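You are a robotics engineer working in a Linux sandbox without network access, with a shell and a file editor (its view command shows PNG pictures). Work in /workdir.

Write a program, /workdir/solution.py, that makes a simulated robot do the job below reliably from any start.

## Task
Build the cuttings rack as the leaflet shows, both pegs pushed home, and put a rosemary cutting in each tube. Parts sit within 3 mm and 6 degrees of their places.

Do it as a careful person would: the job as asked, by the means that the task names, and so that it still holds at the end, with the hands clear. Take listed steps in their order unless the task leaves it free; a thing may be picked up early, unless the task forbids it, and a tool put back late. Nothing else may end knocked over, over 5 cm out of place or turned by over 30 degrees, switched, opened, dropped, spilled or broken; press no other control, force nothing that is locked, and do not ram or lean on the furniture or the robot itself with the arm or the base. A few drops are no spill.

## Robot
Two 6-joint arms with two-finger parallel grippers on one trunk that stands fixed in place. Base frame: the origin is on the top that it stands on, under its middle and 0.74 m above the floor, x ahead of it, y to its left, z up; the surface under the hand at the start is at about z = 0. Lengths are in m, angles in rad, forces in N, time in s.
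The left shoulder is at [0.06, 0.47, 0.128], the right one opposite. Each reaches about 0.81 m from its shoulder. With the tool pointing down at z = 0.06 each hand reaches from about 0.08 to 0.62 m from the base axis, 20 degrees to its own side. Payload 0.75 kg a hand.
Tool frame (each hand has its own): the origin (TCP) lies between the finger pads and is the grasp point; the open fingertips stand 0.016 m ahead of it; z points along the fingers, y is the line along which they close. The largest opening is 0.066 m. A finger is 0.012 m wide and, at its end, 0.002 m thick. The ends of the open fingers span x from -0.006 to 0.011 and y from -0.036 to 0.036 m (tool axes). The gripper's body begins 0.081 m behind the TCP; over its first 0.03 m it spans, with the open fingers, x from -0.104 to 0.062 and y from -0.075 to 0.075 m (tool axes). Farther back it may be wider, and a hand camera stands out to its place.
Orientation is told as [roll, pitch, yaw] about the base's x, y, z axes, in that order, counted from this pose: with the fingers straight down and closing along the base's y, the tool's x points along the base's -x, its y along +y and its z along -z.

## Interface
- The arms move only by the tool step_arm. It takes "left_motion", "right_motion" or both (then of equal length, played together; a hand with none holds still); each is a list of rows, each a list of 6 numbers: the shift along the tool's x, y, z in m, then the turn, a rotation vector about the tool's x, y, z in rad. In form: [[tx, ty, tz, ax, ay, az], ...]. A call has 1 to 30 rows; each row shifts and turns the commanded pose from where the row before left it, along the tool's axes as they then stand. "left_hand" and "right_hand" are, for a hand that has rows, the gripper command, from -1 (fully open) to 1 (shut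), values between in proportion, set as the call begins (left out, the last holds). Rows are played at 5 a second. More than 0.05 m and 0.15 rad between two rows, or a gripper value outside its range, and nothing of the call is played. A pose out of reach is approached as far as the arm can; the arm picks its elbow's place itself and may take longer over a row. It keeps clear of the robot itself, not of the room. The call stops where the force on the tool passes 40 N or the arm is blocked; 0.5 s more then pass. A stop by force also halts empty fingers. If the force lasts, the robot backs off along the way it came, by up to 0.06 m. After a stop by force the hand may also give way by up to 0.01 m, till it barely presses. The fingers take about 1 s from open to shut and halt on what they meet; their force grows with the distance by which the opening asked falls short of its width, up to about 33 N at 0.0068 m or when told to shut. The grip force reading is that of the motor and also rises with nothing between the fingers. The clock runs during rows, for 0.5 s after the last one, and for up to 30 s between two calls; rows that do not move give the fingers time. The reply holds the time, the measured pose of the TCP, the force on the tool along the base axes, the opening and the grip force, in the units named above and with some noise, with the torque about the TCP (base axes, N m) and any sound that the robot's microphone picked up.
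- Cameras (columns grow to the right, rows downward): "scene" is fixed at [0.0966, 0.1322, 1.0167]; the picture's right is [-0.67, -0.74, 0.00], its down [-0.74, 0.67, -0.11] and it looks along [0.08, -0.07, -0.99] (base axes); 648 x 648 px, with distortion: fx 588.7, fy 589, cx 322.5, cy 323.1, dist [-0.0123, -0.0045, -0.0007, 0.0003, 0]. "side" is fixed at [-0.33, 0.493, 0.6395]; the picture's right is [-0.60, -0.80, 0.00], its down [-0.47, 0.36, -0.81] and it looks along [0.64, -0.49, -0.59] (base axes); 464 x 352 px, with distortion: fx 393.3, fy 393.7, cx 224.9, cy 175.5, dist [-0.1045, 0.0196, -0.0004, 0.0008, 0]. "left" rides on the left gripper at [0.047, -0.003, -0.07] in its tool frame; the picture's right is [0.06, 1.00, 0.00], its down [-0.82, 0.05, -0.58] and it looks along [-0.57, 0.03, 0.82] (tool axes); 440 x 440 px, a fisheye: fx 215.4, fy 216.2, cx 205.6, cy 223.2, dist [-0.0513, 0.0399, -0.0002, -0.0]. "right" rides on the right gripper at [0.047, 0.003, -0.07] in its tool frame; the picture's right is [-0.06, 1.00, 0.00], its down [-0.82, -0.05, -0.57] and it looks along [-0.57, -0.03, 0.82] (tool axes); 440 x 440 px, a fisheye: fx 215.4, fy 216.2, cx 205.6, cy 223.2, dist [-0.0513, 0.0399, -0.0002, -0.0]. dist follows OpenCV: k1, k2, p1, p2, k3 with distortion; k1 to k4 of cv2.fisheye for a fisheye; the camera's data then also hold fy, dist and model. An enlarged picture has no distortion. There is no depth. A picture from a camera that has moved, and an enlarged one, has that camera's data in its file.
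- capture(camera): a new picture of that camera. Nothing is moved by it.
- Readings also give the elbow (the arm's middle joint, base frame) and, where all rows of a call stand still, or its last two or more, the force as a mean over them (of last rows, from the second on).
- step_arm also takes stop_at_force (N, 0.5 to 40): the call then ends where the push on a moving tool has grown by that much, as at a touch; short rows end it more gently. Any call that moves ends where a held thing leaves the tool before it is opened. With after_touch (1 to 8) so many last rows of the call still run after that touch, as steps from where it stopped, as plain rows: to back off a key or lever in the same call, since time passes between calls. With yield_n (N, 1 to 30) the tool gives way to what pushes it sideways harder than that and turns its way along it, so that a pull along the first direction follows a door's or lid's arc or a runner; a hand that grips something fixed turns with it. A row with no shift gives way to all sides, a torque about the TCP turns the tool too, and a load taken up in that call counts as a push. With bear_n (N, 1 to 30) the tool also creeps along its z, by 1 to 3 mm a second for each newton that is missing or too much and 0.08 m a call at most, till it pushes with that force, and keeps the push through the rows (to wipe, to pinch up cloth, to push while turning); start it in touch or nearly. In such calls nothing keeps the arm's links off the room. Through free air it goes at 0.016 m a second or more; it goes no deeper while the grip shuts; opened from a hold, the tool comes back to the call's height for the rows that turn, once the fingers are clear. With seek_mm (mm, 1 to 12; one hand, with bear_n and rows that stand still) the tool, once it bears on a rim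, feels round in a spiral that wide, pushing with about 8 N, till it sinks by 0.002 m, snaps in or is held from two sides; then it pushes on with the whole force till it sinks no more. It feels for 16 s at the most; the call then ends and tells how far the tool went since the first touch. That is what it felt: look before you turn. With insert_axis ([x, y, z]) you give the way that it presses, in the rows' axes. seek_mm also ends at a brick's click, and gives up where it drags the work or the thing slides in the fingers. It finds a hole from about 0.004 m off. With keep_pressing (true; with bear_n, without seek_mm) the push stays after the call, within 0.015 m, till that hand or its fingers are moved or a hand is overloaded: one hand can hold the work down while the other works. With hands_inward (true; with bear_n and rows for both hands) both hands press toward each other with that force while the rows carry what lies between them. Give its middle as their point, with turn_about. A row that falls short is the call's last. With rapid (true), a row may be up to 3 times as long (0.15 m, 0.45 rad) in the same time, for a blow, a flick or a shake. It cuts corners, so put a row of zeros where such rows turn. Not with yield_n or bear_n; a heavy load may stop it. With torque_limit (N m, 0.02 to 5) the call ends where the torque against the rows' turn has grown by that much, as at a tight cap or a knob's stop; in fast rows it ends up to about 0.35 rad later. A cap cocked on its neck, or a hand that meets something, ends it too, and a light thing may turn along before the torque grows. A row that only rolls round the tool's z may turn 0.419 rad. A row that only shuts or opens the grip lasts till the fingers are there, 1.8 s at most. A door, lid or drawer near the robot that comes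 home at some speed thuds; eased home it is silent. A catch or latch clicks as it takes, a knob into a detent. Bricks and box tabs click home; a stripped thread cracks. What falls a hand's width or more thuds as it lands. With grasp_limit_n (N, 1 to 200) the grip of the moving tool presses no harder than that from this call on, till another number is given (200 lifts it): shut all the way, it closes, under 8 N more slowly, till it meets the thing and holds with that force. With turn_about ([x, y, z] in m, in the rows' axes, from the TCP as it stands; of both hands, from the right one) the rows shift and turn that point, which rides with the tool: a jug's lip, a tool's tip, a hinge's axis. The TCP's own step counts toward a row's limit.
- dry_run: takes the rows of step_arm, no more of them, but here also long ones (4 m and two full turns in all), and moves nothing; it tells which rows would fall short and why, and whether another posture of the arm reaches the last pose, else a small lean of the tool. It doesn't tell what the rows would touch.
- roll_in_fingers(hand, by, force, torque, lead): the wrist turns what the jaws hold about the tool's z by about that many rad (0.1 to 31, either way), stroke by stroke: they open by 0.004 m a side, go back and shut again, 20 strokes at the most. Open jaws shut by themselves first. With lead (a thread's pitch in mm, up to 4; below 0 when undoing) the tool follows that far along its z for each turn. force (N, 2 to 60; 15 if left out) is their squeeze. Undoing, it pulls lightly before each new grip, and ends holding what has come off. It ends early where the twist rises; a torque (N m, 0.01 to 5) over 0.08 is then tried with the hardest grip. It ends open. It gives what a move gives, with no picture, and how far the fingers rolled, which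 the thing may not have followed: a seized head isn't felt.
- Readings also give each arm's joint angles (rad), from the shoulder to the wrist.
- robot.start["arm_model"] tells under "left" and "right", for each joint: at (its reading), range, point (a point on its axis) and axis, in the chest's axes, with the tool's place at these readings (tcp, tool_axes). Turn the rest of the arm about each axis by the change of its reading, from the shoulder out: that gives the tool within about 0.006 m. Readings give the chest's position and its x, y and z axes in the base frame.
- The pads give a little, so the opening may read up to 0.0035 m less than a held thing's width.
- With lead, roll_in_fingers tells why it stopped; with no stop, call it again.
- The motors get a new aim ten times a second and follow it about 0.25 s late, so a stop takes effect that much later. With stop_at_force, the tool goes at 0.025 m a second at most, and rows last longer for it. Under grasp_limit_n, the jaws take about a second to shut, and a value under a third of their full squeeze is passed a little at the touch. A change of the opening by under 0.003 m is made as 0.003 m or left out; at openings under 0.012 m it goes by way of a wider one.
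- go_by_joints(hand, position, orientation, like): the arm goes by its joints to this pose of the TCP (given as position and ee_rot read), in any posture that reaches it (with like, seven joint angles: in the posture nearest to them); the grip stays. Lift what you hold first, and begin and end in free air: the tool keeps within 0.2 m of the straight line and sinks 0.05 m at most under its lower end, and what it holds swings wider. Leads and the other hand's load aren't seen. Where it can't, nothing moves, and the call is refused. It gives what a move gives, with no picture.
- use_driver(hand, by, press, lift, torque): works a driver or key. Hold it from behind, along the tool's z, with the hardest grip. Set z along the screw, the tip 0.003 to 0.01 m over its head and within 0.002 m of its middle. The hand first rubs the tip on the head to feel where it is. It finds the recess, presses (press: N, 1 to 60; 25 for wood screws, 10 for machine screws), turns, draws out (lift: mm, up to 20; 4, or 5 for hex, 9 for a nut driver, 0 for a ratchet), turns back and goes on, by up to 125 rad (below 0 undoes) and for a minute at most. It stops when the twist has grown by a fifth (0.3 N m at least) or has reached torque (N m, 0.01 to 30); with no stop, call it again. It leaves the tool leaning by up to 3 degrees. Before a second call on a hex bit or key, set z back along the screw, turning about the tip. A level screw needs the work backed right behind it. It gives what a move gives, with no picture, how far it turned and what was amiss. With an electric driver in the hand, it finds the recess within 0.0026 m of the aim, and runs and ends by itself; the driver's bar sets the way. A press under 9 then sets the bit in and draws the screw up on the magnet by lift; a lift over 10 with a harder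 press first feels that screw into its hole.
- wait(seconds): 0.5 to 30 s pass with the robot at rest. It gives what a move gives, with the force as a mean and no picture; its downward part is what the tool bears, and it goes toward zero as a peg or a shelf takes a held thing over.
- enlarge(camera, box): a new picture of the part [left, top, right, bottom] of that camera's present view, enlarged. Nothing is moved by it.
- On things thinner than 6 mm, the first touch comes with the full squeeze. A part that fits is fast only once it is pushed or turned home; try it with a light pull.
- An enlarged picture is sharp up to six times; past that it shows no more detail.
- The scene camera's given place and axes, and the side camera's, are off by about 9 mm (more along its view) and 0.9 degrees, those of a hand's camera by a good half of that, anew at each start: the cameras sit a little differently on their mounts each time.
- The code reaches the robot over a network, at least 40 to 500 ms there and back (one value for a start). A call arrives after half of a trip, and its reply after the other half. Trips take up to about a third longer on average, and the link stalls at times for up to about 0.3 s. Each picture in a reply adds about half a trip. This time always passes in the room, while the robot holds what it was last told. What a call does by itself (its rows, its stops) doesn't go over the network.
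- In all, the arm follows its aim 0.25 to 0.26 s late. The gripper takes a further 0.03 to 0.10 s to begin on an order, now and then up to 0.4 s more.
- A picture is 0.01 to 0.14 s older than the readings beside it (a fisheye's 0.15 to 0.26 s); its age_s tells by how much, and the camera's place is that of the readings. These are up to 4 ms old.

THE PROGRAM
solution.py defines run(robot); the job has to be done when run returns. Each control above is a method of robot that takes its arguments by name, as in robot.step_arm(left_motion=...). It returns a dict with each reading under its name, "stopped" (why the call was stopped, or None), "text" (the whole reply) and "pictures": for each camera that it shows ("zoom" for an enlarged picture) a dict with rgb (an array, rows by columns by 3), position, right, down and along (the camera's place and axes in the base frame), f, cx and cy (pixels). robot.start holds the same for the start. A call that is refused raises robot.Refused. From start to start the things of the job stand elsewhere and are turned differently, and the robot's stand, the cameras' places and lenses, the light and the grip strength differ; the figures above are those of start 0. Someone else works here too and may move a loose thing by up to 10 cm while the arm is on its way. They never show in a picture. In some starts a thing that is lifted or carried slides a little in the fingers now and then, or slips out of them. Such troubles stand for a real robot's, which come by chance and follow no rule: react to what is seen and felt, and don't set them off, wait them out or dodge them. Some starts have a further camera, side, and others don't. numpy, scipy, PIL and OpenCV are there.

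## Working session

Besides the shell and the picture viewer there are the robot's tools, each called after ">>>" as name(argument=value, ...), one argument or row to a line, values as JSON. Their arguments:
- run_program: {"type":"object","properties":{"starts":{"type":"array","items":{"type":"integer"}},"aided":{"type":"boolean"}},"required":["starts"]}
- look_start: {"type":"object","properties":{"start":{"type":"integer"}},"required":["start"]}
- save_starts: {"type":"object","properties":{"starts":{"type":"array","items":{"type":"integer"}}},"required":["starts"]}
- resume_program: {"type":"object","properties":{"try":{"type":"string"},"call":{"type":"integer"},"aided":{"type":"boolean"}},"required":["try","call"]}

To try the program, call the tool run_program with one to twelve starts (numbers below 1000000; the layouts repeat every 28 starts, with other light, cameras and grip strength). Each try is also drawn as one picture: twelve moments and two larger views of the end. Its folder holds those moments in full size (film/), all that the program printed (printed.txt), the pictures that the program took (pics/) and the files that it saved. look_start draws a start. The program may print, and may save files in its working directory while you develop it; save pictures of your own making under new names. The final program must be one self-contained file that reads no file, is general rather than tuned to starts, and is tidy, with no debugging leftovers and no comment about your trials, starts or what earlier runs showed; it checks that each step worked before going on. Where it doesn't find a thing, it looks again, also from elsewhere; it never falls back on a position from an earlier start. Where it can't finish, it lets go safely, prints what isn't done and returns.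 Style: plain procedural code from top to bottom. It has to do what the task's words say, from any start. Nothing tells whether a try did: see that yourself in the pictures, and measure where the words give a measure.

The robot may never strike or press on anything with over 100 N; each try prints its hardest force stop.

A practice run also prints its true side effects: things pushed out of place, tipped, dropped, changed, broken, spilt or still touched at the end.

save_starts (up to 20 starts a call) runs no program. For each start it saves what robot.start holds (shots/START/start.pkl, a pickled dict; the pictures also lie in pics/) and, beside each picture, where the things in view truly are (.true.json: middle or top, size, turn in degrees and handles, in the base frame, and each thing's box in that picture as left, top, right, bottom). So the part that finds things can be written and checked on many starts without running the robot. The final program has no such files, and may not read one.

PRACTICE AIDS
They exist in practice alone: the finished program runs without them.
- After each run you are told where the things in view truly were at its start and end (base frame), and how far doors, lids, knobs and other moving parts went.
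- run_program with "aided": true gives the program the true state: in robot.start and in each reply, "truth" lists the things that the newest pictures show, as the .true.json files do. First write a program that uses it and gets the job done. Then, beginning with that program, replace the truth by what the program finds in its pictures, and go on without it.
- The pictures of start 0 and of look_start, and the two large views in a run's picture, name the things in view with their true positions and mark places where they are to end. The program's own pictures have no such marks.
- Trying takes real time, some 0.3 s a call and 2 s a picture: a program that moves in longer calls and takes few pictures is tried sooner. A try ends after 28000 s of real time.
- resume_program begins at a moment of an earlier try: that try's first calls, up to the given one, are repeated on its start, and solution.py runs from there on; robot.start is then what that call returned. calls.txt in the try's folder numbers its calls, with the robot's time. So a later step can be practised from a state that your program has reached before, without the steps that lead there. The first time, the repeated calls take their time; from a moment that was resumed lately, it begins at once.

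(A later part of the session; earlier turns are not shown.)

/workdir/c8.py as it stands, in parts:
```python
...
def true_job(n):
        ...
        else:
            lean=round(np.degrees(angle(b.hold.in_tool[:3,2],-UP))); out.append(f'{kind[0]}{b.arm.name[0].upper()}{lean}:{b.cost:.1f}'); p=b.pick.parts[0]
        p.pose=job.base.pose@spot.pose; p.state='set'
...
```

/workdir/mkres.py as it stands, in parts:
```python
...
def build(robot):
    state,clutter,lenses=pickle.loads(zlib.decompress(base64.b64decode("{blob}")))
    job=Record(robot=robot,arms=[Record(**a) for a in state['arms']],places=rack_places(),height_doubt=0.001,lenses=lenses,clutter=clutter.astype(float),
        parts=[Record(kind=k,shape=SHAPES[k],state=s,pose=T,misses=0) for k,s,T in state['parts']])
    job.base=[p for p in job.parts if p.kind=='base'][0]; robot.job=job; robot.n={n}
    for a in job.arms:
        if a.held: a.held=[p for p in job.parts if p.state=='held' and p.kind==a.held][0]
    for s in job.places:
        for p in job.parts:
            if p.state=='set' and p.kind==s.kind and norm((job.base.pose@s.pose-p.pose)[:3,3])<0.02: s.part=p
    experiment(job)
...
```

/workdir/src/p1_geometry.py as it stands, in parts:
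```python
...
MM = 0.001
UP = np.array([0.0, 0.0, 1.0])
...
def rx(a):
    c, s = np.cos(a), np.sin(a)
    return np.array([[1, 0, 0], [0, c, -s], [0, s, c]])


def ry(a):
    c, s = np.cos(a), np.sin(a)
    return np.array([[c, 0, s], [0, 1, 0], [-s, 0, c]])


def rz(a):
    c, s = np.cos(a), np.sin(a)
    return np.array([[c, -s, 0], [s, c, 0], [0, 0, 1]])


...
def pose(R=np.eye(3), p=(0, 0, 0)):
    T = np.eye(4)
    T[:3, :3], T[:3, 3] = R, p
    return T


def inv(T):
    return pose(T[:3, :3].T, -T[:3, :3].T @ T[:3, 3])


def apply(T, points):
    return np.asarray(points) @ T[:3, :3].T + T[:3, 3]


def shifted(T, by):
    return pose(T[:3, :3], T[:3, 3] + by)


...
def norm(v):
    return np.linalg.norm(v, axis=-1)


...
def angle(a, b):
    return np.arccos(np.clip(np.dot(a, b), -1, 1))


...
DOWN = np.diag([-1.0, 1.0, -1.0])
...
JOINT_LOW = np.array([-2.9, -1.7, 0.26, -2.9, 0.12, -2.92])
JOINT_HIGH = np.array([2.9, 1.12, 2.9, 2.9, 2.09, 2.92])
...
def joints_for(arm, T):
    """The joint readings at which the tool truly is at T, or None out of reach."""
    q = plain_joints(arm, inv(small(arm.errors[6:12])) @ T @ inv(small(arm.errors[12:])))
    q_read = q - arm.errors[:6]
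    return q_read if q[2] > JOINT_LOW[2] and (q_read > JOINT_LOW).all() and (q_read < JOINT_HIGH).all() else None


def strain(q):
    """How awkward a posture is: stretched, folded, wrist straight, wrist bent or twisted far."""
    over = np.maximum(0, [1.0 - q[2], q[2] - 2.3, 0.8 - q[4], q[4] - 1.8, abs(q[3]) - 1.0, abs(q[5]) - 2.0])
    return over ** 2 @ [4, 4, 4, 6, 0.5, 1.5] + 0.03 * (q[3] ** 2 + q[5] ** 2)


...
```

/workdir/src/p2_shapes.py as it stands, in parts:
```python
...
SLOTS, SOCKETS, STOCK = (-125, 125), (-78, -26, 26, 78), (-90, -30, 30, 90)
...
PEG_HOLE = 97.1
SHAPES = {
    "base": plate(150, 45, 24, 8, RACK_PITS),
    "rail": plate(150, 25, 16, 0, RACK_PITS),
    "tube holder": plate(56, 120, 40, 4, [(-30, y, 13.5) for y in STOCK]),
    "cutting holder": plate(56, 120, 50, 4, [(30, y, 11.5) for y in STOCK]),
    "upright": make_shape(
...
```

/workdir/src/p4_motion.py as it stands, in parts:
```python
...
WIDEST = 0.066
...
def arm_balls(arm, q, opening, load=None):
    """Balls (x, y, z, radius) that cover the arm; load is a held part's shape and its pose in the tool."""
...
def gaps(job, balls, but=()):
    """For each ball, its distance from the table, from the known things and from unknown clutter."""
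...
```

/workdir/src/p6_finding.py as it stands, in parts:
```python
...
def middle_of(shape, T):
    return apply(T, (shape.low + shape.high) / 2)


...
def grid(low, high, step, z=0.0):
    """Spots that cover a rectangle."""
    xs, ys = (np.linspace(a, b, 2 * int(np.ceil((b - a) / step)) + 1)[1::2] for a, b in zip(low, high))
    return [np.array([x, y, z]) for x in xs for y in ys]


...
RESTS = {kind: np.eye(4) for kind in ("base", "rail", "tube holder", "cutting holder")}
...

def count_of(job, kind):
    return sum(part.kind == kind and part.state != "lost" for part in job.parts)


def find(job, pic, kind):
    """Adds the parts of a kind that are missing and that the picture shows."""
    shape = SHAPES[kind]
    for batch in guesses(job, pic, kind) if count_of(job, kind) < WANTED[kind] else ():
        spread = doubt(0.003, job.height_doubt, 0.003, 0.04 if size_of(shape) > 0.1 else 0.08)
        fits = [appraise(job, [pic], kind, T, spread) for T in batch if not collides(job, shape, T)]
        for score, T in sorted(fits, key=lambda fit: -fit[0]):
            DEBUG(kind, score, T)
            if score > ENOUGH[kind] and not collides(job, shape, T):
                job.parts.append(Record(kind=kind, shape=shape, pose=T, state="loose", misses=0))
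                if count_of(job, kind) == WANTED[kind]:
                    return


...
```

View /workdir/v/a.png

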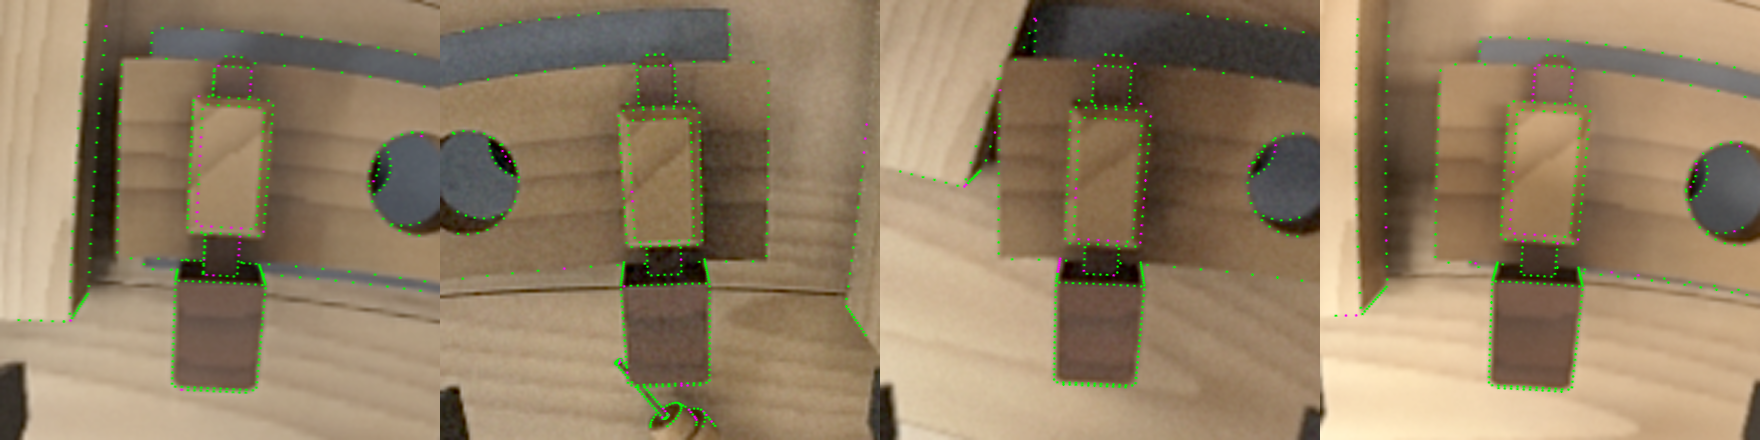

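```bash
cd /workdir; cat > src/p8_planning.py <<'E'
# ---------------------------------------------------------------- planning

def grip(width, closing, height, reach, lean, cost):
    """A way to hold a part. The fingers close at that height on its axis and their tips reach so far past it.

    All in mm and degrees. With closing and lean at 0 they close along the part's y and point along its -z.
    """
    turn, pad = rz(np.radians(closing)) @ DOWN @ ry(np.radians(lean)), np.array([3.5, 0, 16 - reach]) * MM
    return Record(width=width * MM, pad=pad, in_tool=inv(pose(turn, UP * height * MM - turn @ pad)), cost=cost)


# Grips from which the hand's camera sees the place, grips that only shift a part, and the shut fingers on a peg's head.
LEANS, ACROSS = range(-45, 91, 15), (-120, -105, -90, -75, -60, 60, 75, 90, 105, 120)
SETTING_GRIPS = {
    "upright": [grip(16, 90, 96, 13, lean, (lean / 50) ** 2) for lean in LEANS]
    + [grip(46, 0, 60, 3, lean, 3) for lean in LEANS if abs(lean) > 30],
    "rail": [grip(50, 0, 8 + abs(lean) / 12, 4.5, lean, (lean / 35) ** 2) for lean in LEANS if lean < 60],
    "peg": [grip(20, 0, 15, 5.5, lean, ((abs(lean) - 90) / 40) ** 2 + 0.2 * (lean > 0)) for lean in (*ACROSS, -45, 45)],
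    "tube": [grip(25, 0, 110, 10 - abs(lean) / 20, lean, (lean / 70) ** 2) for lean in LEANS],
    "cutting": [grip(29, 0, 7, 6.5, lean, ((abs(lean) - 45) / 60) ** 2) for lean in LEANS],
}
SHIFTING_GRIPS = {
    "upright": [grip(46, 0, 50, 4.5, lean, 0) for lean in ACROSS] + SETTING_GRIPS["upright"],
    "rail": SETTING_GRIPS["rail"] + [grip(16, 0, 8, 4.5, 0, 2)][:0],
    "peg": SETTING_GRIPS["peg"],
    "tube": [grip(25, 0, height, 6, lean, 0) for lean in ACROSS for height in (30, 62, 95)] + SETTING_GRIPS["tube"],
    "cutting": [grip(29, 0, 7, 6.5, lean, ((abs(lean) - 90) / 60) ** 2) for lean in (*ACROSS, -135, -45, 45, 135)]
    + [grip(19.8, 0, -8.5, 4, lean, 2) for lean in (-120, -105, 90, 105, 120)],
}
PRESSES = [grip(0, 0, 28 + 6 * abs(np.sin(np.radians(lean))), 0, lean, ((lean + 45) / 45) ** 2)
           for lean in (-45, -60, -30, -75, 45, 60)]
TURNS = {"upright": 2, "rail": 2, "peg": 4, "tube": 24, "cutting": 24}
LOOK_BACK, HOVER = 0.06, 0.025


def place(kind, at, depth, mouth, into, turn=np.eye(3)):
    """A place in the base's frame. The part goes in by depth; its close fit begins at mouth, both in mm."""
    return Record(kind=kind, pose=pose(turn, np.array(at) * MM), depth=depth * MM, mouth=mouth * MM, into=into, part=None)


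def rack_places():
    return ([place("upright", (x, 0, 8), 16, 16, "base") for x in SLOTS] + [place("rail", (0, 0, 84), 37, 37, "upright")]
            + [place("peg", (x, -25, 8 + PEG_HOLE), 42, 42, "upright", rx(np.pi / 2)) for x in SLOTS]
            + [place("tube", (x, 0, 8), 92, 92, "rail") for x in SOCKETS]
            + [place("cutting", (x, 0, 133), 44, 10, "tube") for x in SOCKETS])


def backed(T, by):
    return shifted(T, -T[:3, 2] * by)


def goal_of(job, spot):
    """A place as a goal: the part's pose, the shift from which it goes in, and an extra cost."""
    T = job.base.pose @ spot.pose
    return T, T[:3, 2] * (spot.depth + HOVER), 0.0


def way_out(job, kind, T):
    """The shift that frees a part at T: back out of its place if it sticks in one, else straight up."""
    for spot in job.places:
        off = inv(job.base.pose @ spot.pose) @ T
        if spot.kind == kind and norm(off[:2, 3]) < 0.01 and off[2, 3] < spot.depth + 0.005 and off[2, 2] > 0.9:
            return goal_of(job, spot)[1] * (1 - off[2, 3] / (spot.depth + HOVER))
    return UP * (0.076 if T[2, 2] > 0.9 and kind != "rail" else 0.04)


def stations(arm, poses):
    """Joint angles for tool poses along one move and how awkward they are, or None if the arm cannot do it well."""
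    postures = []
    for T in poses:
        q = joints_for(arm, T)
        if q is None or q[2] < 0.5 or q[4] < 0.25 or (q - JOINT_LOW).min() < 0.06 or (JOINT_HIGH - q).min() < 0.04:
            return None
        postures.append(q)
    return (max(map(strain, postures)), postures) if np.ptp(postures, axis=0).max() < 1 else None


def crowding(job, arm, postures, opening, but):
    """The cost of how near the arm comes to other things; infinite if it would touch one."""
    balls = np.vstack([arm_balls(arm, q, opening) for q in postures])
    (table, known, clutter), body = gaps(job, balls, but), balls[:, 3] > 0
    near = np.minimum(table[body].min(), known[body].min()), known[~body].min()
    if near[0] < 0.004 or near[1] < 0.001 or table.min() < 0.0012:
        return np.inf
    return 2 * (1 - min(near[0] / 0.02, 1)) ** 2 + 2 * (1 - min(near[1] / 0.007, 1)) ** 2 + (1 - min(clutter.min() / 0.015, 1)) ** 2


def cheapest(job, arm, options, width, limit):
    """The best of some moves (tool poses, the part's pose, extra cost, parts to leave out), with its finger opening."""
    reachable = [(found[0] + extra, found[1], T, but) for poses, T, extra, but in options
                 if extra < limit and (found := stations(arm, poses))]
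    best = Record(cost=limit, pose=None)
    for cost, postures, T, but in sorted(reachable, key=lambda option: option[0]):
        for room, tight in ((0.016, 0), (0.01, 0.3), (0.006, 1), (0.003, 4)):
            if cost + tight < best.cost:
                total = cost + tight + crowding(job, arm, postures, min(width + room, WIDEST), but)
                if total < best.cost:
                    best = Record(cost=total, pose=T, opening=min(width + room, WIDEST), parts=but)
    return best


def turned(kind, T):
    """All the poses in which a part looks the same."""
    return [T @ pose(rz(2 * np.pi * k / TURNS[kind])) for k in range(TURNS[kind])]


def picks(job, parts, arm, hold):
    """The moves that take one of the parts with a grip. At a cost, the fingers may brush loose cuttings aside."""
    for part in parts:
        out = way_out(job, part.kind, part.pose)
        tried = sum(0.3 + 1.2 * (name == arm.name and other is hold) for name, other in part.tried)
        for T in turned(part.kind, part.pose):
            tool = T @ inv(hold.in_tool)
            if tool[2, 2] < -0.1 and abs(tool[2, 1]) < 0.72:
                poses = [tool, backed(tool, 0.025), backed(tool, LOOK_BACK), shifted(tool, out)]
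                yield poses, T, 3 * tool[2, 1] ** 2 + tried, [part]
                yield poses, T, 3 * tool[2, 1] ** 2 + tried + 10, [part, *loose(job, "cutting")]


def puts(kind, goals, in_tool):
    """The moves that take a held part to one of the goals."""
    for goal, way_in, extra in goals:
        for T in turned(kind, goal):
            tool = T @ inv(in_tool)
            if tool[2, 2] < 0.2:
                yield [tool, shifted(tool, way_in / 2), shifted(tool, way_in), backed(tool, LOOK_BACK)], T, extra, []


def plan(job, parts, goals, grips, limit):
    """The best arm and grip to take one of the parts to one of the goals."""
    best, kind = Record(cost=limit, arm=None), parts[0].kind
    for hold in sorted(grips[kind], key=lambda hold: hold.cost):
        for arm in job.arms:
            pick = cheapest(job, arm, picks(job, parts, arm, hold), hold.width, best.cost - hold.cost)
            if pick.pose is not None:
                put = cheapest(job, arm, puts(kind, goals, hold.in_tool), hold.width, best.cost - hold.cost - pick.cost)
                if put.pose is not None:
                    best = Record(cost=hold.cost + pick.cost + put.cost, arm=arm, hold=hold, pick=pick, put=put)
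    return best


def resting_goals(job, kind, rests):
    """Goals for putting a part down, turned any way, on the two emptiest spots of the table."""
    spots = np.array(grid((0.2, -0.2), (0.48, 0.3), 0.02, 0.02))
    room = np.minimum(*gaps(job, np.insert(spots, 3, 0.1, 1))[1:]) - 0.1 * norm(spots[:, :2] - (0.33, 0.0))
    chosen = spots[room.argmax()], spots[(room - (norm(spots - spots[room.argmax()]) < 0.06)).argmax()]
    poses = [pose(rz(k * np.pi / 4), spot * [1, 1, 0] + MM * UP) @ rest for spot in chosen for rest in rests for k in range(8)]
    return [(T, 0.04 * UP, 0.0) for T in poses
            if np.min(gaps(job, np.insert(apply(T, SHAPES[kind].points), 3, 0, 1))[1:]) > 0.008]


def plan_shift(job, parts, spot, limit):
    """The best way to lay one of the parts down elsewhere, so that it can be set in from there."""
    goals = []
    for T, way_in, _ in resting_goals(job, spot.kind, [RESTS[spot.kind]]):
        onward = plan(job, [make_part(spot.kind, T)], [goal_of(job, spot)], SETTING_GRIPS, min(limit, 5))
        if onward.arm:
            goals.append((T, way_in, onward.cost))
    return plan(job, parts, goals, SHIFTING_GRIPS, limit)


def vantage(job, point, distance):
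    """An arm and an easy, clear posture from which its camera looks down on a point; None if there is none."""
    rng, best = np.random.default_rng(0), (np.inf, None)
    for arm in job.arms * 300:
        lean = rng.uniform(0, 0.7)
        camera = rz(rng.uniform(-np.pi, np.pi)) @ ry(lean) @ DOWN @ rz(rng.uniform(-np.pi, np.pi))
        turn = camera @ ry(0.35)
        q = joints_for(arm, pose(turn, point - camera[:, 2] * distance - turn @ arm.mount[:3, 3]))
        if q is not None and (cost := strain(q) + lean) < best[0]:
            if np.min(gaps(job, arm_balls(arm, q, WIDEST))) > 0.02:
                best = cost, (arm, q)
    return best[1]


E
sed -i 's/    "rail": SETTING_GRIPS\["rail"\] + .*/    "rail": SETTING_GRIPS["rail"],/' src/p8_planning.py
python - <<'E'
p=open('/workdir/src/p6_finding.py').read()
p=p.replace('job.parts.append(Record(kind=kind, shape=shape, pose=T, state="loose", misses=0))','job.parts.append(make_part(kind, T))')
p=p.replace('''def count_of(job, kind):''','''def make_part(kind, T):
    """A part is loose, held, set or lost; tried lists the arms and grips that have had a go at it."""
    return Record(kind=kind, shape=SHAPES[kind], pose=T, state="loose", tried=[])


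def loose(job, kind):
    return [part for part in job.parts if part.kind == kind and part.state == "loose"]


def count_of(job, kind):''')
open('/workdir/src/p6_finding.py','w').write(p)
E
sed -i "s/misses=0/tried=[]/g" c8.py mkres.py
cat > c12.py <<'E'
from c8 import *
def nxt(job):
    empty = [spot for spot in job.places if spot.part is None]
    alike = [spot for spot in empty if spot.kind == empty[0].kind]
    return min(alike, key=lambda spot: goal_of(job, spot)[0][1, 3] * (1 if spot.kind == "tube" else -1), default=None)
for n in map(int,sys.argv[1:]):
    job=true_job(n); t=time.time(); out=[]
    while (spot:=nxt(job)):
        kind=spot.kind; parts=loose(job,kind)
        if not parts: out.append('-'); spot.part=make_part(kind,np.eye(4)); continue
        b=plan(job,parts,[goal_of(job,spot)],SETTING_GRIPS,30); t0=time.time()
        r=plan_shift(job,parts,spot,b.cost-2) if b.cost>3.5 else Record(arm=None)
        if r.arm:
            out.append(f'[{b.cost:.1f}->{r.arm.name[0].upper()}{round(np.degrees(angle(r.hold.in_tool[:3,2],-UP)))}w{r.hold.width*1000:.0f}:{r.cost:.1f} {time.time()-t0:.0f}s]'); r.pick.parts[0].pose=r.put.pose; continue
        if b.arm is None: out.append(kind[0].upper()+'!!'+str([middle_of(p.shape,p.pose)[:2].round(2).tolist() for p in parts])); p=parts[0]
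        else:
            lean=round(np.degrees(angle(b.hold.in_tool[:3,2],-UP)))
            if b.cost>2.5 or kind=='cutting': out.append(f'{kind[0]}{b.arm.name[0].upper()}{lean}:{b.cost:.1f}')
            p=b.pick.parts[0]
        p.pose=job.base.pose@spot.pose; p.state='set'; spot.part=p
    for spot in job.places[3:5]:
        o=[(cheapest(job,a,puts('peg',[(goal_of(job,spot)[0]@pose(p=0.008*UP),goal_of(job,spot)[0][:3,2]*0.01,h.cost)],h.in_tool),0,30).cost,a.name[0],k) for k,h in enumerate(PRESSES) for a in job.arms]
        out.append('press %.1f%s%d'%min(o))
    print(n,' '.join(out),'%.0fs'%(time.time()-t),flush=True)
E
(python c12.py `seq 0 13` > v/o1.txt 2>&1 & python c12.py `seq 14 27` > v/o2.txt 2>&1; wait); cat v/o1.txt v/o2.txt
```

```text
0 cR45:1.8 [9.1->R120w20:3.0 5s] cL60:0.7 [18.3->L90w20:9.0 6s] cL45:0.4 cR45:18.3 press 0.1r0 press 0.4l3 20s
1 cL75:1.4 C!![[0.31, -0.27], [0.12, -0.3], [0.11, -0.21]] cR75:2.0 cR75:4.3 press 16.6r5 press 11.2l5 15s
2 cL45:0.3 [7.0->R135w29:3.7 5s] cL45:0.5 [7.2->R135w29:4.0 5s] cL45:0.7 cR75:1.7 press 0.0l0 press 0.2l1 13s
3 cR60:1.7 [5.5->R75w29:1.0 4s] cR45:0.7 [6.0->R90w29:1.2 5s] cR45:0.7 cR75:2.3 press 0.1l0 press 0.2r1 13s
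4 cL60:0.6 cL90:1.2 cR60:2.2 [5.9->R105w29:1.3 4s] cL45:0.7 press 0.1l0 press 0.5l3 8s
5 rR15:4.4 cR60:1.8 cR90:2.3 [25.0->R105w20:4.8 7s] cR75:0.9 C!![[0.08, 0.0]] press 0.0r0 press 0.7l3 22s
6 pL105:4.0 cL75:0.6 cL75:0.9 cR60:0.9 cR60:1.0 press 0.2l0 press 0.5r3 2s
7 cR60:0.7 cR75:1.1 cR90:1.6 cR90:3.4 press 0.5r1 press 0.1r0 5s
8 pL90:2.7 cR60:1.1 cR60:1.2 [30.0->R90w29:3.1 7s] cR60:2.0 [30.0->R90w20:6.0 8s] cR75:1.5 press 0.1l0 press 0.2r1 19s
9 cR45:1.2 cR90:1.0 cR90:1.2 cR75:1.3 press 0.0r0 press 1.2r0 4s
10 cR60:1.2 [5.8->R90w29:1.0 4s] cL45:0.5 [8.3->R105w29:1.9 5s] cL45:0.7 cR75:12.0 press 0.1l0 press 0.2r1 18s
11 pL60:2.6 cR60:0.5 [6.7->R90w29:1.0 6s] cR45:0.5 [4.6->R90w29:1.6 6s] cR60:1.0 [30.0->R90w20:5.6 8s] cR60:0.2 press 0.0l0 press 0.5r2 26s
12 pL90:6.7 cL75:1.1 cR60:2.4 cR60:10.7 C!![[0.29, -0.08]] press 0.1l0 press 0.5l1 25s
13 [30.0->R90w20:0.8 1s] P!![[0.28, 0.23]] cR75:1.7 cR90:2.2 cR90:3.2 cR75:10.6 press 0.0r0 press 0.6l3 16s
14 cR45:1.5 cR60:3.1 cR75:3.1 cR75:2.6 press 0.3l2 press 0.0l0 3s
15 P!![[0.28, -0.14]] cR45:1.2 cR75:1.3 cR75:2.7 cR60:4.7 press 0.2l0 press 0.6r1 9s
16 cL75:1.3 [6.2->R90w29:0.9 4s] cL45:0.5 cR45:6.1 [30.0->R105w20:15.9 5s] cR75:0.8 press 0.5r3 press 0.0l0 18s
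17 cL75:0.4 cR60:1.0 C!![[0.5, -0.19], [0.29, -0.22]] C!![[0.29, -0.22]] press 0.0l0 press 0.1r0 15s
18 rR30:2.7 [4.1->R90w20:0.9 1s] [30.0->L105w20:4.2 1s] cL75:1.4 cR60:1.7 [6.9->R105w29:2.5 7s] cL45:1.8 cR60:6.6 press 0.1l0 press 0.5r3 19s
19 cR60:1.5 cR45:2.1 cR45:2.6 cR75:5.7 press 8.4l1 press 0.5l3 7s
20 cL75:0.5 [5.5->R105w29:2.4 5s] cL45:0.5 [30.0->R90w20:5.6 6s] cR60:0.8 [30.0->R105w29:5.7 5s] cR75:0.8 press 0.1l0 press 0.1r0 22s
21 cR90:1.5 cR90:2.8 cR75:4.4 [15.5->R120w20:4.2 6s] cR75:0.5 press 0.0r0 press 0.3l1 16s
22 cL60:0.7 cR60:1.0 [30.0->R120w29:1.5 4s] cL45:0.4 [30.0->L105w29:2.6 4s] cR45:0.5 press 0.2l0 press 0.1l1 12s
23 cL75:0.9 cR60:1.5 [5.6->L75w29:3.2 3s] cL45:0.4 [30.0->R90w20:4.0 3s] cL75:0.5 press 0.4l1 press 0.1l0 9s
24 [3.6->R75w20:1.3 0s] pL75:3.9 cR45:1.6 cR45:1.0 [30.0->R105w29:1.8 4s] cL45:0.4 [30.0->R75w29:1.6 5s] cR60:1.3 press 0.6l1 press 0.0l0 13s
25 [7.7->R120w29:0.7 4s] cL60:0.2 cR45:7.8 cR60:7.8 [30.0->R90w20:17.2 8s] cR60:0.3 press 0.1r1 press 0.5l3 33s
26 rL15:7.0 pL105:3.1 cL75:0.9 cL75:2.4 cR75:1.5 cR75:3.0 press 0.1l0 press 0.1r0 7s
27 cL75:0.9 cR60:1.0 cL90:3.1 cR75:1.1 press 0.1l0 press 1.6r3 4s
```

```bash
cd /workdir; ls; ls src dev; wc -l src/*; cat mk.sh; cat src/p1*.py src/p2*.py
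```

```text
a1.py
a2.py
a3.py
a4.py
a5.py
a6.py
a7.py
b1.py
b10.py
b11.py
b12.py
b2.py
b3.py
b4.py
b5.py
b6.py
b7.py
b8.py
b9.py
c1.py
c10.py
c11.py
c12.py
c13.py
c2.py
c3.py
c4.py
c5.py
c6.py
c7.py
c8.py
c9.py
cal13.pkl
cmp.py
dev
dims.py
fing.pkl
fr.pkl
fr2.py
lib.py
mk.sh
mkres.py
mos.py
pg.py
pics
runs
salv.py
shots
show.py
solution.py
src
src_bak1
start0
tr.py
v
w13.pkl
dev:
cam.py
dbg.py
e2.py
e3.py
e4.py
e5.py
e6.py
e7.py
fit.py
kin.py
rec.py
shape.py
x.py
x1.py
x2.py
x3.py

src:
p1_geometry.py
p2_shapes.py
p3_pictures.py
p4_motion.py
p5_looking.py
p6_finding.py
p7_calibrating.py
p8_planning.py
p9_handling.py
pz_main.py
  152 src/p1_geometry.py
  145 src/p2_shapes.py
  197 src/p3_pictures.py
  179 src/p4_motion.py
   46 src/p5_looking.py
  209 src/p6_finding.py
  131 src/p7_calibrating.py
  175 src/p8_planning.py
  214 src/p9_handling.py
   96 src/pz_main.py
 1544 total
cd /workdir; cat src/p*.py dev/rec.py > solution.py; python -c "import ast;ast.parse(open('solution.py').read())"
"""Builds the cuttings rack and plants it: uprights, rail, pegs, tubes, cuttings.

Parts are found by fitting their edges to the pictures. Each arm is first calibrated against the things on the
table. Every part is then looked at, gripped, measured in the fingers, set in and looked at again.
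Poses are 4 x 4 matrices in the base frame. Every part goes into its place along its own -z.
"""
from types import SimpleNamespace as Record

import cv2
import numpy as np
from scipy.ndimage import distance_transform_edt, map_coordinates
from scipy.spatial import ConvexHull
from scipy.spatial.transform import Rotation

MM = 0.001
UP = np.array([0.0, 0.0, 1.0])


class Setback(Exception):
    """A step did not work out; the message says how."""


# ---------------------------------------------------------------- poses

def rx(a):
    c, s = np.cos(a), np.sin(a)
    return np.array([[1, 0, 0], [0, c, -s], [0, s, c]])


def ry(a):
    c, s = np.cos(a), np.sin(a)
    return np.array([[c, 0, s], [0, 1, 0], [-s, 0, c]])


def rz(a):
    c, s = np.cos(a), np.sin(a)
    return np.array([[c, -s, 0], [s, c, 0], [0, 0, 1]])


def rot(vector):
    return cv2.Rodrigues(np.asarray(vector, float))[0]


def rotvec(R):
    return Rotation.from_matrix(R).as_rotvec()


def pose(R=np.eye(3), p=(0, 0, 0)):
    T = np.eye(4)
    T[:3, :3], T[:3, 3] = R, p
    return T


def inv(T):
    return pose(T[:3, :3].T, -T[:3, :3].T @ T[:3, 3])


def apply(T, points):
    return np.asarray(points) @ T[:3, :3].T + T[:3, 3]


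def shifted(T, by):
    return pose(T[:3, :3], T[:3, 3] + by)


def small(change):
    """The pose for a shift and a rotation vector."""
    return pose(rot(change[3:]), change[:3])


def between(A, B, share):
    turn = rot(share * rotvec(A[:3, :3].T @ B[:3, :3]))
    return pose(A[:3, :3] @ turn, A[:3, 3] + share * (B[:3, 3] - A[:3, 3]))


def norm(v):
    return np.linalg.norm(v, axis=-1)


def unit(v):
    return np.asarray(v) / norm(v)[..., None]


def heading(T):
    return np.arctan2(T[1, 0], T[0, 0])


def angle(a, b):
    return np.arccos(np.clip(np.dot(a, b), -1, 1))


# ---------------------------------------------------------------- arm kinematics

DOWN = np.diag([-1.0, 1.0, -1.0])
UPPER_ARM, FOREARM, HAND, CRANK = np.hypot(0.3, 0.06), 0.3, 0.1997, np.arctan2(0.06, 0.3)
JOINT_LOW = np.array([-2.9, -1.7, 0.26, -2.9, 0.12, -2.92])
JOINT_HIGH = np.array([2.9, 1.12, 2.9, 2.9, 2.09, 2.92])
ARM_ERRORS = np.array([0.015, 0.015, 0.015, 0.03, 0.03, 0.04] + [0.008] * 3 + [0.015] * 3 + [0.002] * 3 + [0.006] * 3)


def chain(arm, q):
    """Tool pose, joint axes and a point on each axis, for an arm without errors."""
    s, turned = arm.side, rz(arm.side * q[0])
    elbow = arm.shoulder + turned @ ry(q[1] + CRANK)[:, 2] * UPPER_ARM
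    fore = turned @ ry(q[1] + q[2])
    wrist = elbow + fore[:, 2] * FOREARM
    rolled = fore @ rz(s * q[3])
    R = rolled @ ry(q[4]) @ rz(s * q[5])
    axes = np.array([s * UP, turned[:, 1], turned[:, 1], s * fore[:, 2], rolled[:, 1], s * R[:, 2]])
    return pose(R, wrist + R[:, 2] * HAND), axes, np.array([arm.shoulder, arm.shoulder, elbow, wrist, wrist, wrist])


def plain_joints(arm, T):
    """Joint angles for a tool pose, elbow up, for an arm without errors."""
    s, wrist = arm.side, T[:3, 3] - T[:3, 2] * HAND - arm.shoulder
    reach = norm(wrist)
    heading, lean = np.arctan2(wrist[1], wrist[0]), np.arctan2(np.hypot(*wrist[:2]), wrist[2])
    upper = lean - np.arccos(np.clip((UPPER_ARM ** 2 + reach ** 2 - FOREARM ** 2) / (2 * UPPER_ARM * reach), -1, 1))
    fore = lean + np.arccos(np.clip((FOREARM ** 2 + reach ** 2 - UPPER_ARM ** 2) / (2 * FOREARM * reach), -1, 1))
    M = (rz(heading) @ ry(fore)).T @ T[:3, :3]
    return np.array([s * heading, upper - CRANK, fore - upper + CRANK, s * np.arctan2(M[1, 2], M[0, 2]),
                     np.arccos(np.clip(M[2, 2], -1, 1)), s * np.arctan2(M[2, 1], -M[2, 0])])


def tool_pose(arm, q=None, errors=None):
    """Where the tool truly is; the errors are those of the joints, of the arm's stand and of its flange."""
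    q, errors = arm.q if q is None else q, arm.errors if errors is None else errors
    return small(errors[6:12]) @ chain(arm, q + errors[:6])[0] @ small(errors[12:])


def joints_for(arm, T):
    """The joint readings at which the tool truly is at T, or None out of reach."""
    q = plain_joints(arm, inv(small(arm.errors[6:12])) @ T @ inv(small(arm.errors[12:])))
    q_read = q - arm.errors[:6]
    return q_read if q[2] > JOINT_LOW[2] and (q_read > JOINT_LOW).all() and (q_read < JOINT_HIGH).all() else None


def strain(q):
    """How awkward a posture is: stretched, folded, wrist straight, wrist bent or twisted far."""
    over = np.maximum(0, [1.0 - q[2], q[2] - 2.3, 0.8 - q[4], q[4] - 1.8, abs(q[3]) - 1.0, abs(q[5]) - 2.0])
    return over ** 2 @ [4, 4, 4, 6, 0.5, 1.5] + 0.03 * (q[3] ** 2 + q[5] ** 2)


def lead(arm, q, way):
    """How far the command must lie beyond q against sag and friction; way is each joint's direction, -1 to 1."""
    T, axes, points = chain(arm, q)
    lever = (np.cross(T[:3, 3] - 0.13 * T[:3, 2] - points, -UP) * axes).sum(1)
    sag = np.array([0, 0.0053, 0.0185, 0, -0.001, 0]) - lever * [0, 0.0617, 0.0782, 0.12, 0.014, 0]
    friction = np.array([0.0029, 0.0056, -0.0027, 0.0034, 0.0048, 0.0034]) + np.abs(lever) * [0, 0.029, 0.032, 0, 0, 0]
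    return sag + way * np.maximum(friction, 0.002)


# ---------------------------------------------------------------- shapes

def loft(sections, at=(0, 0, 0), turn=np.eye(3)):
    """Rings of corners from sections in mm, each (z, radius) or (z, half x, half y)."""
    a = np.linspace(0, 2 * np.pi, 32, endpoint=False)
    circle, square = np.column_stack([np.cos(a), np.sin(a)]), np.array([[1, 1], [-1, 1], [-1, -1], [1, -1]])
    rings = [np.insert((circle if len(size) == 1 else square) * np.array(size, float), 2, z, 1) for z, *size in sections]
    return [(ring @ turn.T + at) * MM for ring in rings]


def hulls(lofts):
    """The convex pieces of lofts, each as the equations of its faces."""
    return [np.unique(ConvexHull(np.vstack([a, b])).equations.round(7), axis=0)
            for rings in lofts for a, b in zip(rings, rings[1:]) if norm(a.mean(0) - b.mean(0)) > 1e-6]


def outside(pieces, points):
    """About how far the points lie outside the nearest convex piece; below zero inside."""
    return np.min([(points @ faces[:, :3].T + faces[:, 3]).max(-1) for faces in pieces], 0)


def along_lines(lines, step):
    """Points spread along the lines, and the lines' directions there."""
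    points, ways = [np.zeros((0, 3))], [np.zeros((0, 3))]
    for a, b in lines:
        count = max(1, round(norm(b - a) / (step * max(1, norm(b - a) / 0.06) ** 0.5)))
        points.append(a + (np.arange(count)[:, None] + 0.5) / count * (b - a))
        ways.append(np.tile(unit(b - a), (count, 1)))
    return np.vstack(points), np.vstack(ways)


def lump(*lofts):
    """A shape that is only in the way, of sight or of the arm."""
    corners = np.vstack([ring for rings in lofts for ring in rings])
    return Record(solids=hulls(lofts), holes=[], corners=corners, low=corners.min(0), high=corners.max(0))


def make_shape(solids, holes=(), soft=(), step=0.003):
    """A shape with points on its sharp edges; soft lofts take room but show no edges."""
    shape, lines, flanks = lump(*solids, *soft), [], []
    for k, rings in enumerate([*solids, *holes]):
        edges = [(ring[i - 1], ring[i]) for ring in rings for i in range(len(ring))]
        for a, b in zip(rings, rings[1:]):
            if len(a) == 4:
                edges += zip(a, b)
            elif k < len(solids) and b[0, 2] - a[0, 2] > 0.003:
                flanks.append((a[0, 0], a[0, 2], b[0, 0], b[0, 2]))
        lines += [(a, b) for a, b in edges if len(rings[0]) > 4 or norm(b - a) > 0.0045]
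    points, ways = along_lines(lines, step)
    across, a = unit(np.cross(ways, [0.31, 0.57, 0.76])), np.linspace(0, 2 * np.pi, 36, endpoint=False)[:, None, None]
    around = points + 0.0004 * (across * np.cos(a) + np.cross(ways, across) * np.sin(a))
    shape.holes, shape.flanks = hulls(holes), flanks
    filled = ((outside(hulls(solids), around) < 0) & (outside(shape.holes, around) > 0 if holes else True)).sum(0)
    sharp = (filled > 2) & (filled < 34) & (np.abs(filled - 18) >= 3)
    shape.points, shape.ways = points[sharp], ways[sharp]
    return shape


def plate(half_x, half_y, top, floor, pits):
    """A block with pits (x, y, size) sunk into it from above."""
    return make_shape([loft([(0, half_x, half_y), (top, half_x, half_y)])],
                      [loft([(z, *size) for z in (floor, top, top + 1)], (x, y, 0)) for x, y, *size in pits])


SLOTS, SOCKETS, STOCK = (-125, 125), (-78, -26, 26, 78), (-90, -30, 30, 90)
RACK_PITS = [(x, 0, 8.4, 15.4) for x in SLOTS] + [(x, 0, 13.4) for x in SOCKETS]
PEG_HOLE = 97.1
SHAPES = {
    "base": plate(150, 45, 24, 8, RACK_PITS),
    "rail": plate(150, 25, 16, 0, RACK_PITS),
    "tube holder": plate(56, 120, 40, 4, [(-30, y, 13.5) for y in STOCK]),
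    "cutting holder": plate(56, 120, 50, 4, [(30, y, 11.5) for y in STOCK]),
    "upright": make_shape(
        [loft([(0, 6.1, 13.1), (3, 8, 15), (16, 8, 15), (16, 8, 23), (76, 8, 23), (76, 8, 15), (110, 8, 15),
               (113, 6.1, 13.1)])],
        [loft([(z, 4.35, 4.35) for z in (-16, -15, 15, 16)], (0, 0, PEG_HOLE), rx(np.pi / 2))], step=0.002),
    "peg": make_shape([loft([(-52, 2.5, 2.5), (-49.5, 3.9, 3.9), (0, 3.9, 3.9), (0, 10, 10), (26.5, 10, 10),
                             (28, 8.5, 8.5)])], step=0.0015),
    "tube": make_shape([loft([(0, 10), (2.5, 12.5), (125, 12.5)])], [loft([(3, 11), (125, 11), (126, 11)])]),
    "cutting": make_shape([loft([(-10, 8.5), (-6, 9.9), (0, 9.9), (0, 14.5), (13.2, 14.5), (14, 13.7)]),
                           loft([(-44, 1.4), (-10, 1.4)])], soft=[loft([(14, 8), (35, 11), (53, 5)])], step=0.002),
}
MAST = lump(loft([(0, 58), (35, 58), (35, 28), (700, 28)]))
ARM_STAND = lump(loft([(0, 100), (25, 100), (25, 70), (160, 70)]))

# One finger as rings of corners (its inner face at y = 0), and the balls (x, y, z, radius) that enclose the gripper.
FINGER = [np.array([[x1, y, z], [x0, y, z], [x0, 0, z], [x1, 0, z]]) * MM
          for z, x0, x1, y in ((16, -2.5, 9.5, 2), (-16, -12.5, 14, 17), (-52, -27, 27, 23), (-81, -27, 27, 23))]
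FINGER_SHAPE = lump(FINGER)
FINGER_POINTS = np.array([a + t * (b - a) for near, far, count in zip(FINGER, FINGER[1:], (7, 4, 2))
                          for a, b in zip([*near, near[:2].mean(0), near[2:].mean(0)],
                                          [*far, far[:2].mean(0), far[2:].mean(0)])
                          for t in np.arange(count) / count])
GRIPPER_BALLS = MM * np.array(
    [(x, y, -98, 19) for x in (-14, 14) for y in (-59, -30, 0, 30, 59)] + [(0, 0, z, 45) for z in (-130, -165, -200)]
    + [(-82, 0, -106, 31), (-48, 0, -108, 26), (50, 0, -74, 17), (38, 0, -92, 17)])
MIRROR = pose(np.diag([1.0, -1.0, 1.0]))


def finger_poses(tool, opening):
    return [tool @ side @ pose(p=(0, opening / 2, 0)) for side in (np.eye(4), MIRROR)]


def fingertip_shape(opening):
    """The outline of both fingertips as the hand's camera sees it."""
    line = MM * np.array([(-9, 2.2, -6), (-1.1, -0.1, 16), (8.75, -0.1, 16), (8.75, 1.55, 16), (12.3, 13.2, -6)])
    lines = [pair for T in finger_poses(np.eye(4), opening) for pair in zip(apply(T, line), apply(T, line[1:]))]
    points, ways = along_lines(lines, 0.001)
    return Record(points=points, ways=ways, flanks=[], solids=[], holes=[], low=points.min(0), high=points.max(0))


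def crossing(faces, points, way):
    """Where rays enter and leave a convex piece."""
    rate = way @ faces[:, :3].T
    at = -(points @ faces[:, :3].T + faces[:, 3]) / np.where(np.abs(rate) < 1e-9, 1e-9, rate)
    return np.where(rate <= -1e-9, at, -9).max(1), np.where(rate > -1e-9, at, 9).min(1)


def hidden(shape, points, eye, skin):
    """Which points lie behind more than skin of the shape; all in the shape's frame."""
    way, middle, out = unit(eye - points), (shape.low + shape.high) / 2, np.zeros(len(points), bool)
    near = norm(np.cross(middle - points, way)) < norm(shape.high - middle)
    if near.any():
        points, way = points[near], way[near]
        gaps = [crossing(faces, points, way) for faces in shape.holes]
        for faces in shape.solids:
            enter, leave = crossing(faces, points, way)
            enter, leave = np.maximum(enter, 0), np.minimum(leave, norm(eye - points))
            hollow = sum(np.maximum(0, np.minimum(leave, b) - np.maximum(enter, a)) for a, b in gaps)
            out[near] |= leave - enter - hollow > skin
    return out


def outline(shape, eye):
    """Points and directions on the sharp edges and on the flanks of round parts, as seen from the eye."""
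    lines = []
    for r0, z0, r1, z1 in shape.flanks:
        cosine = (r0 + (r1 - r0) * (eye[2] - z0) / (z1 - z0)) / (np.hypot(*eye[:2]) + 1e-9)
        for side in (1, -1) if abs(cosine) < 1 else ():
            out = rz(np.arctan2(eye[1], eye[0]) + side * np.arccos(cosine))[:, 0]
            lines.append((out * r0 + UP * z0, out * r1 + UP * z1))
    points, ways = along_lines(lines, 0.0015)
    return np.vstack([shape.points, points]), np.vstack([shape.ways, ways])
```

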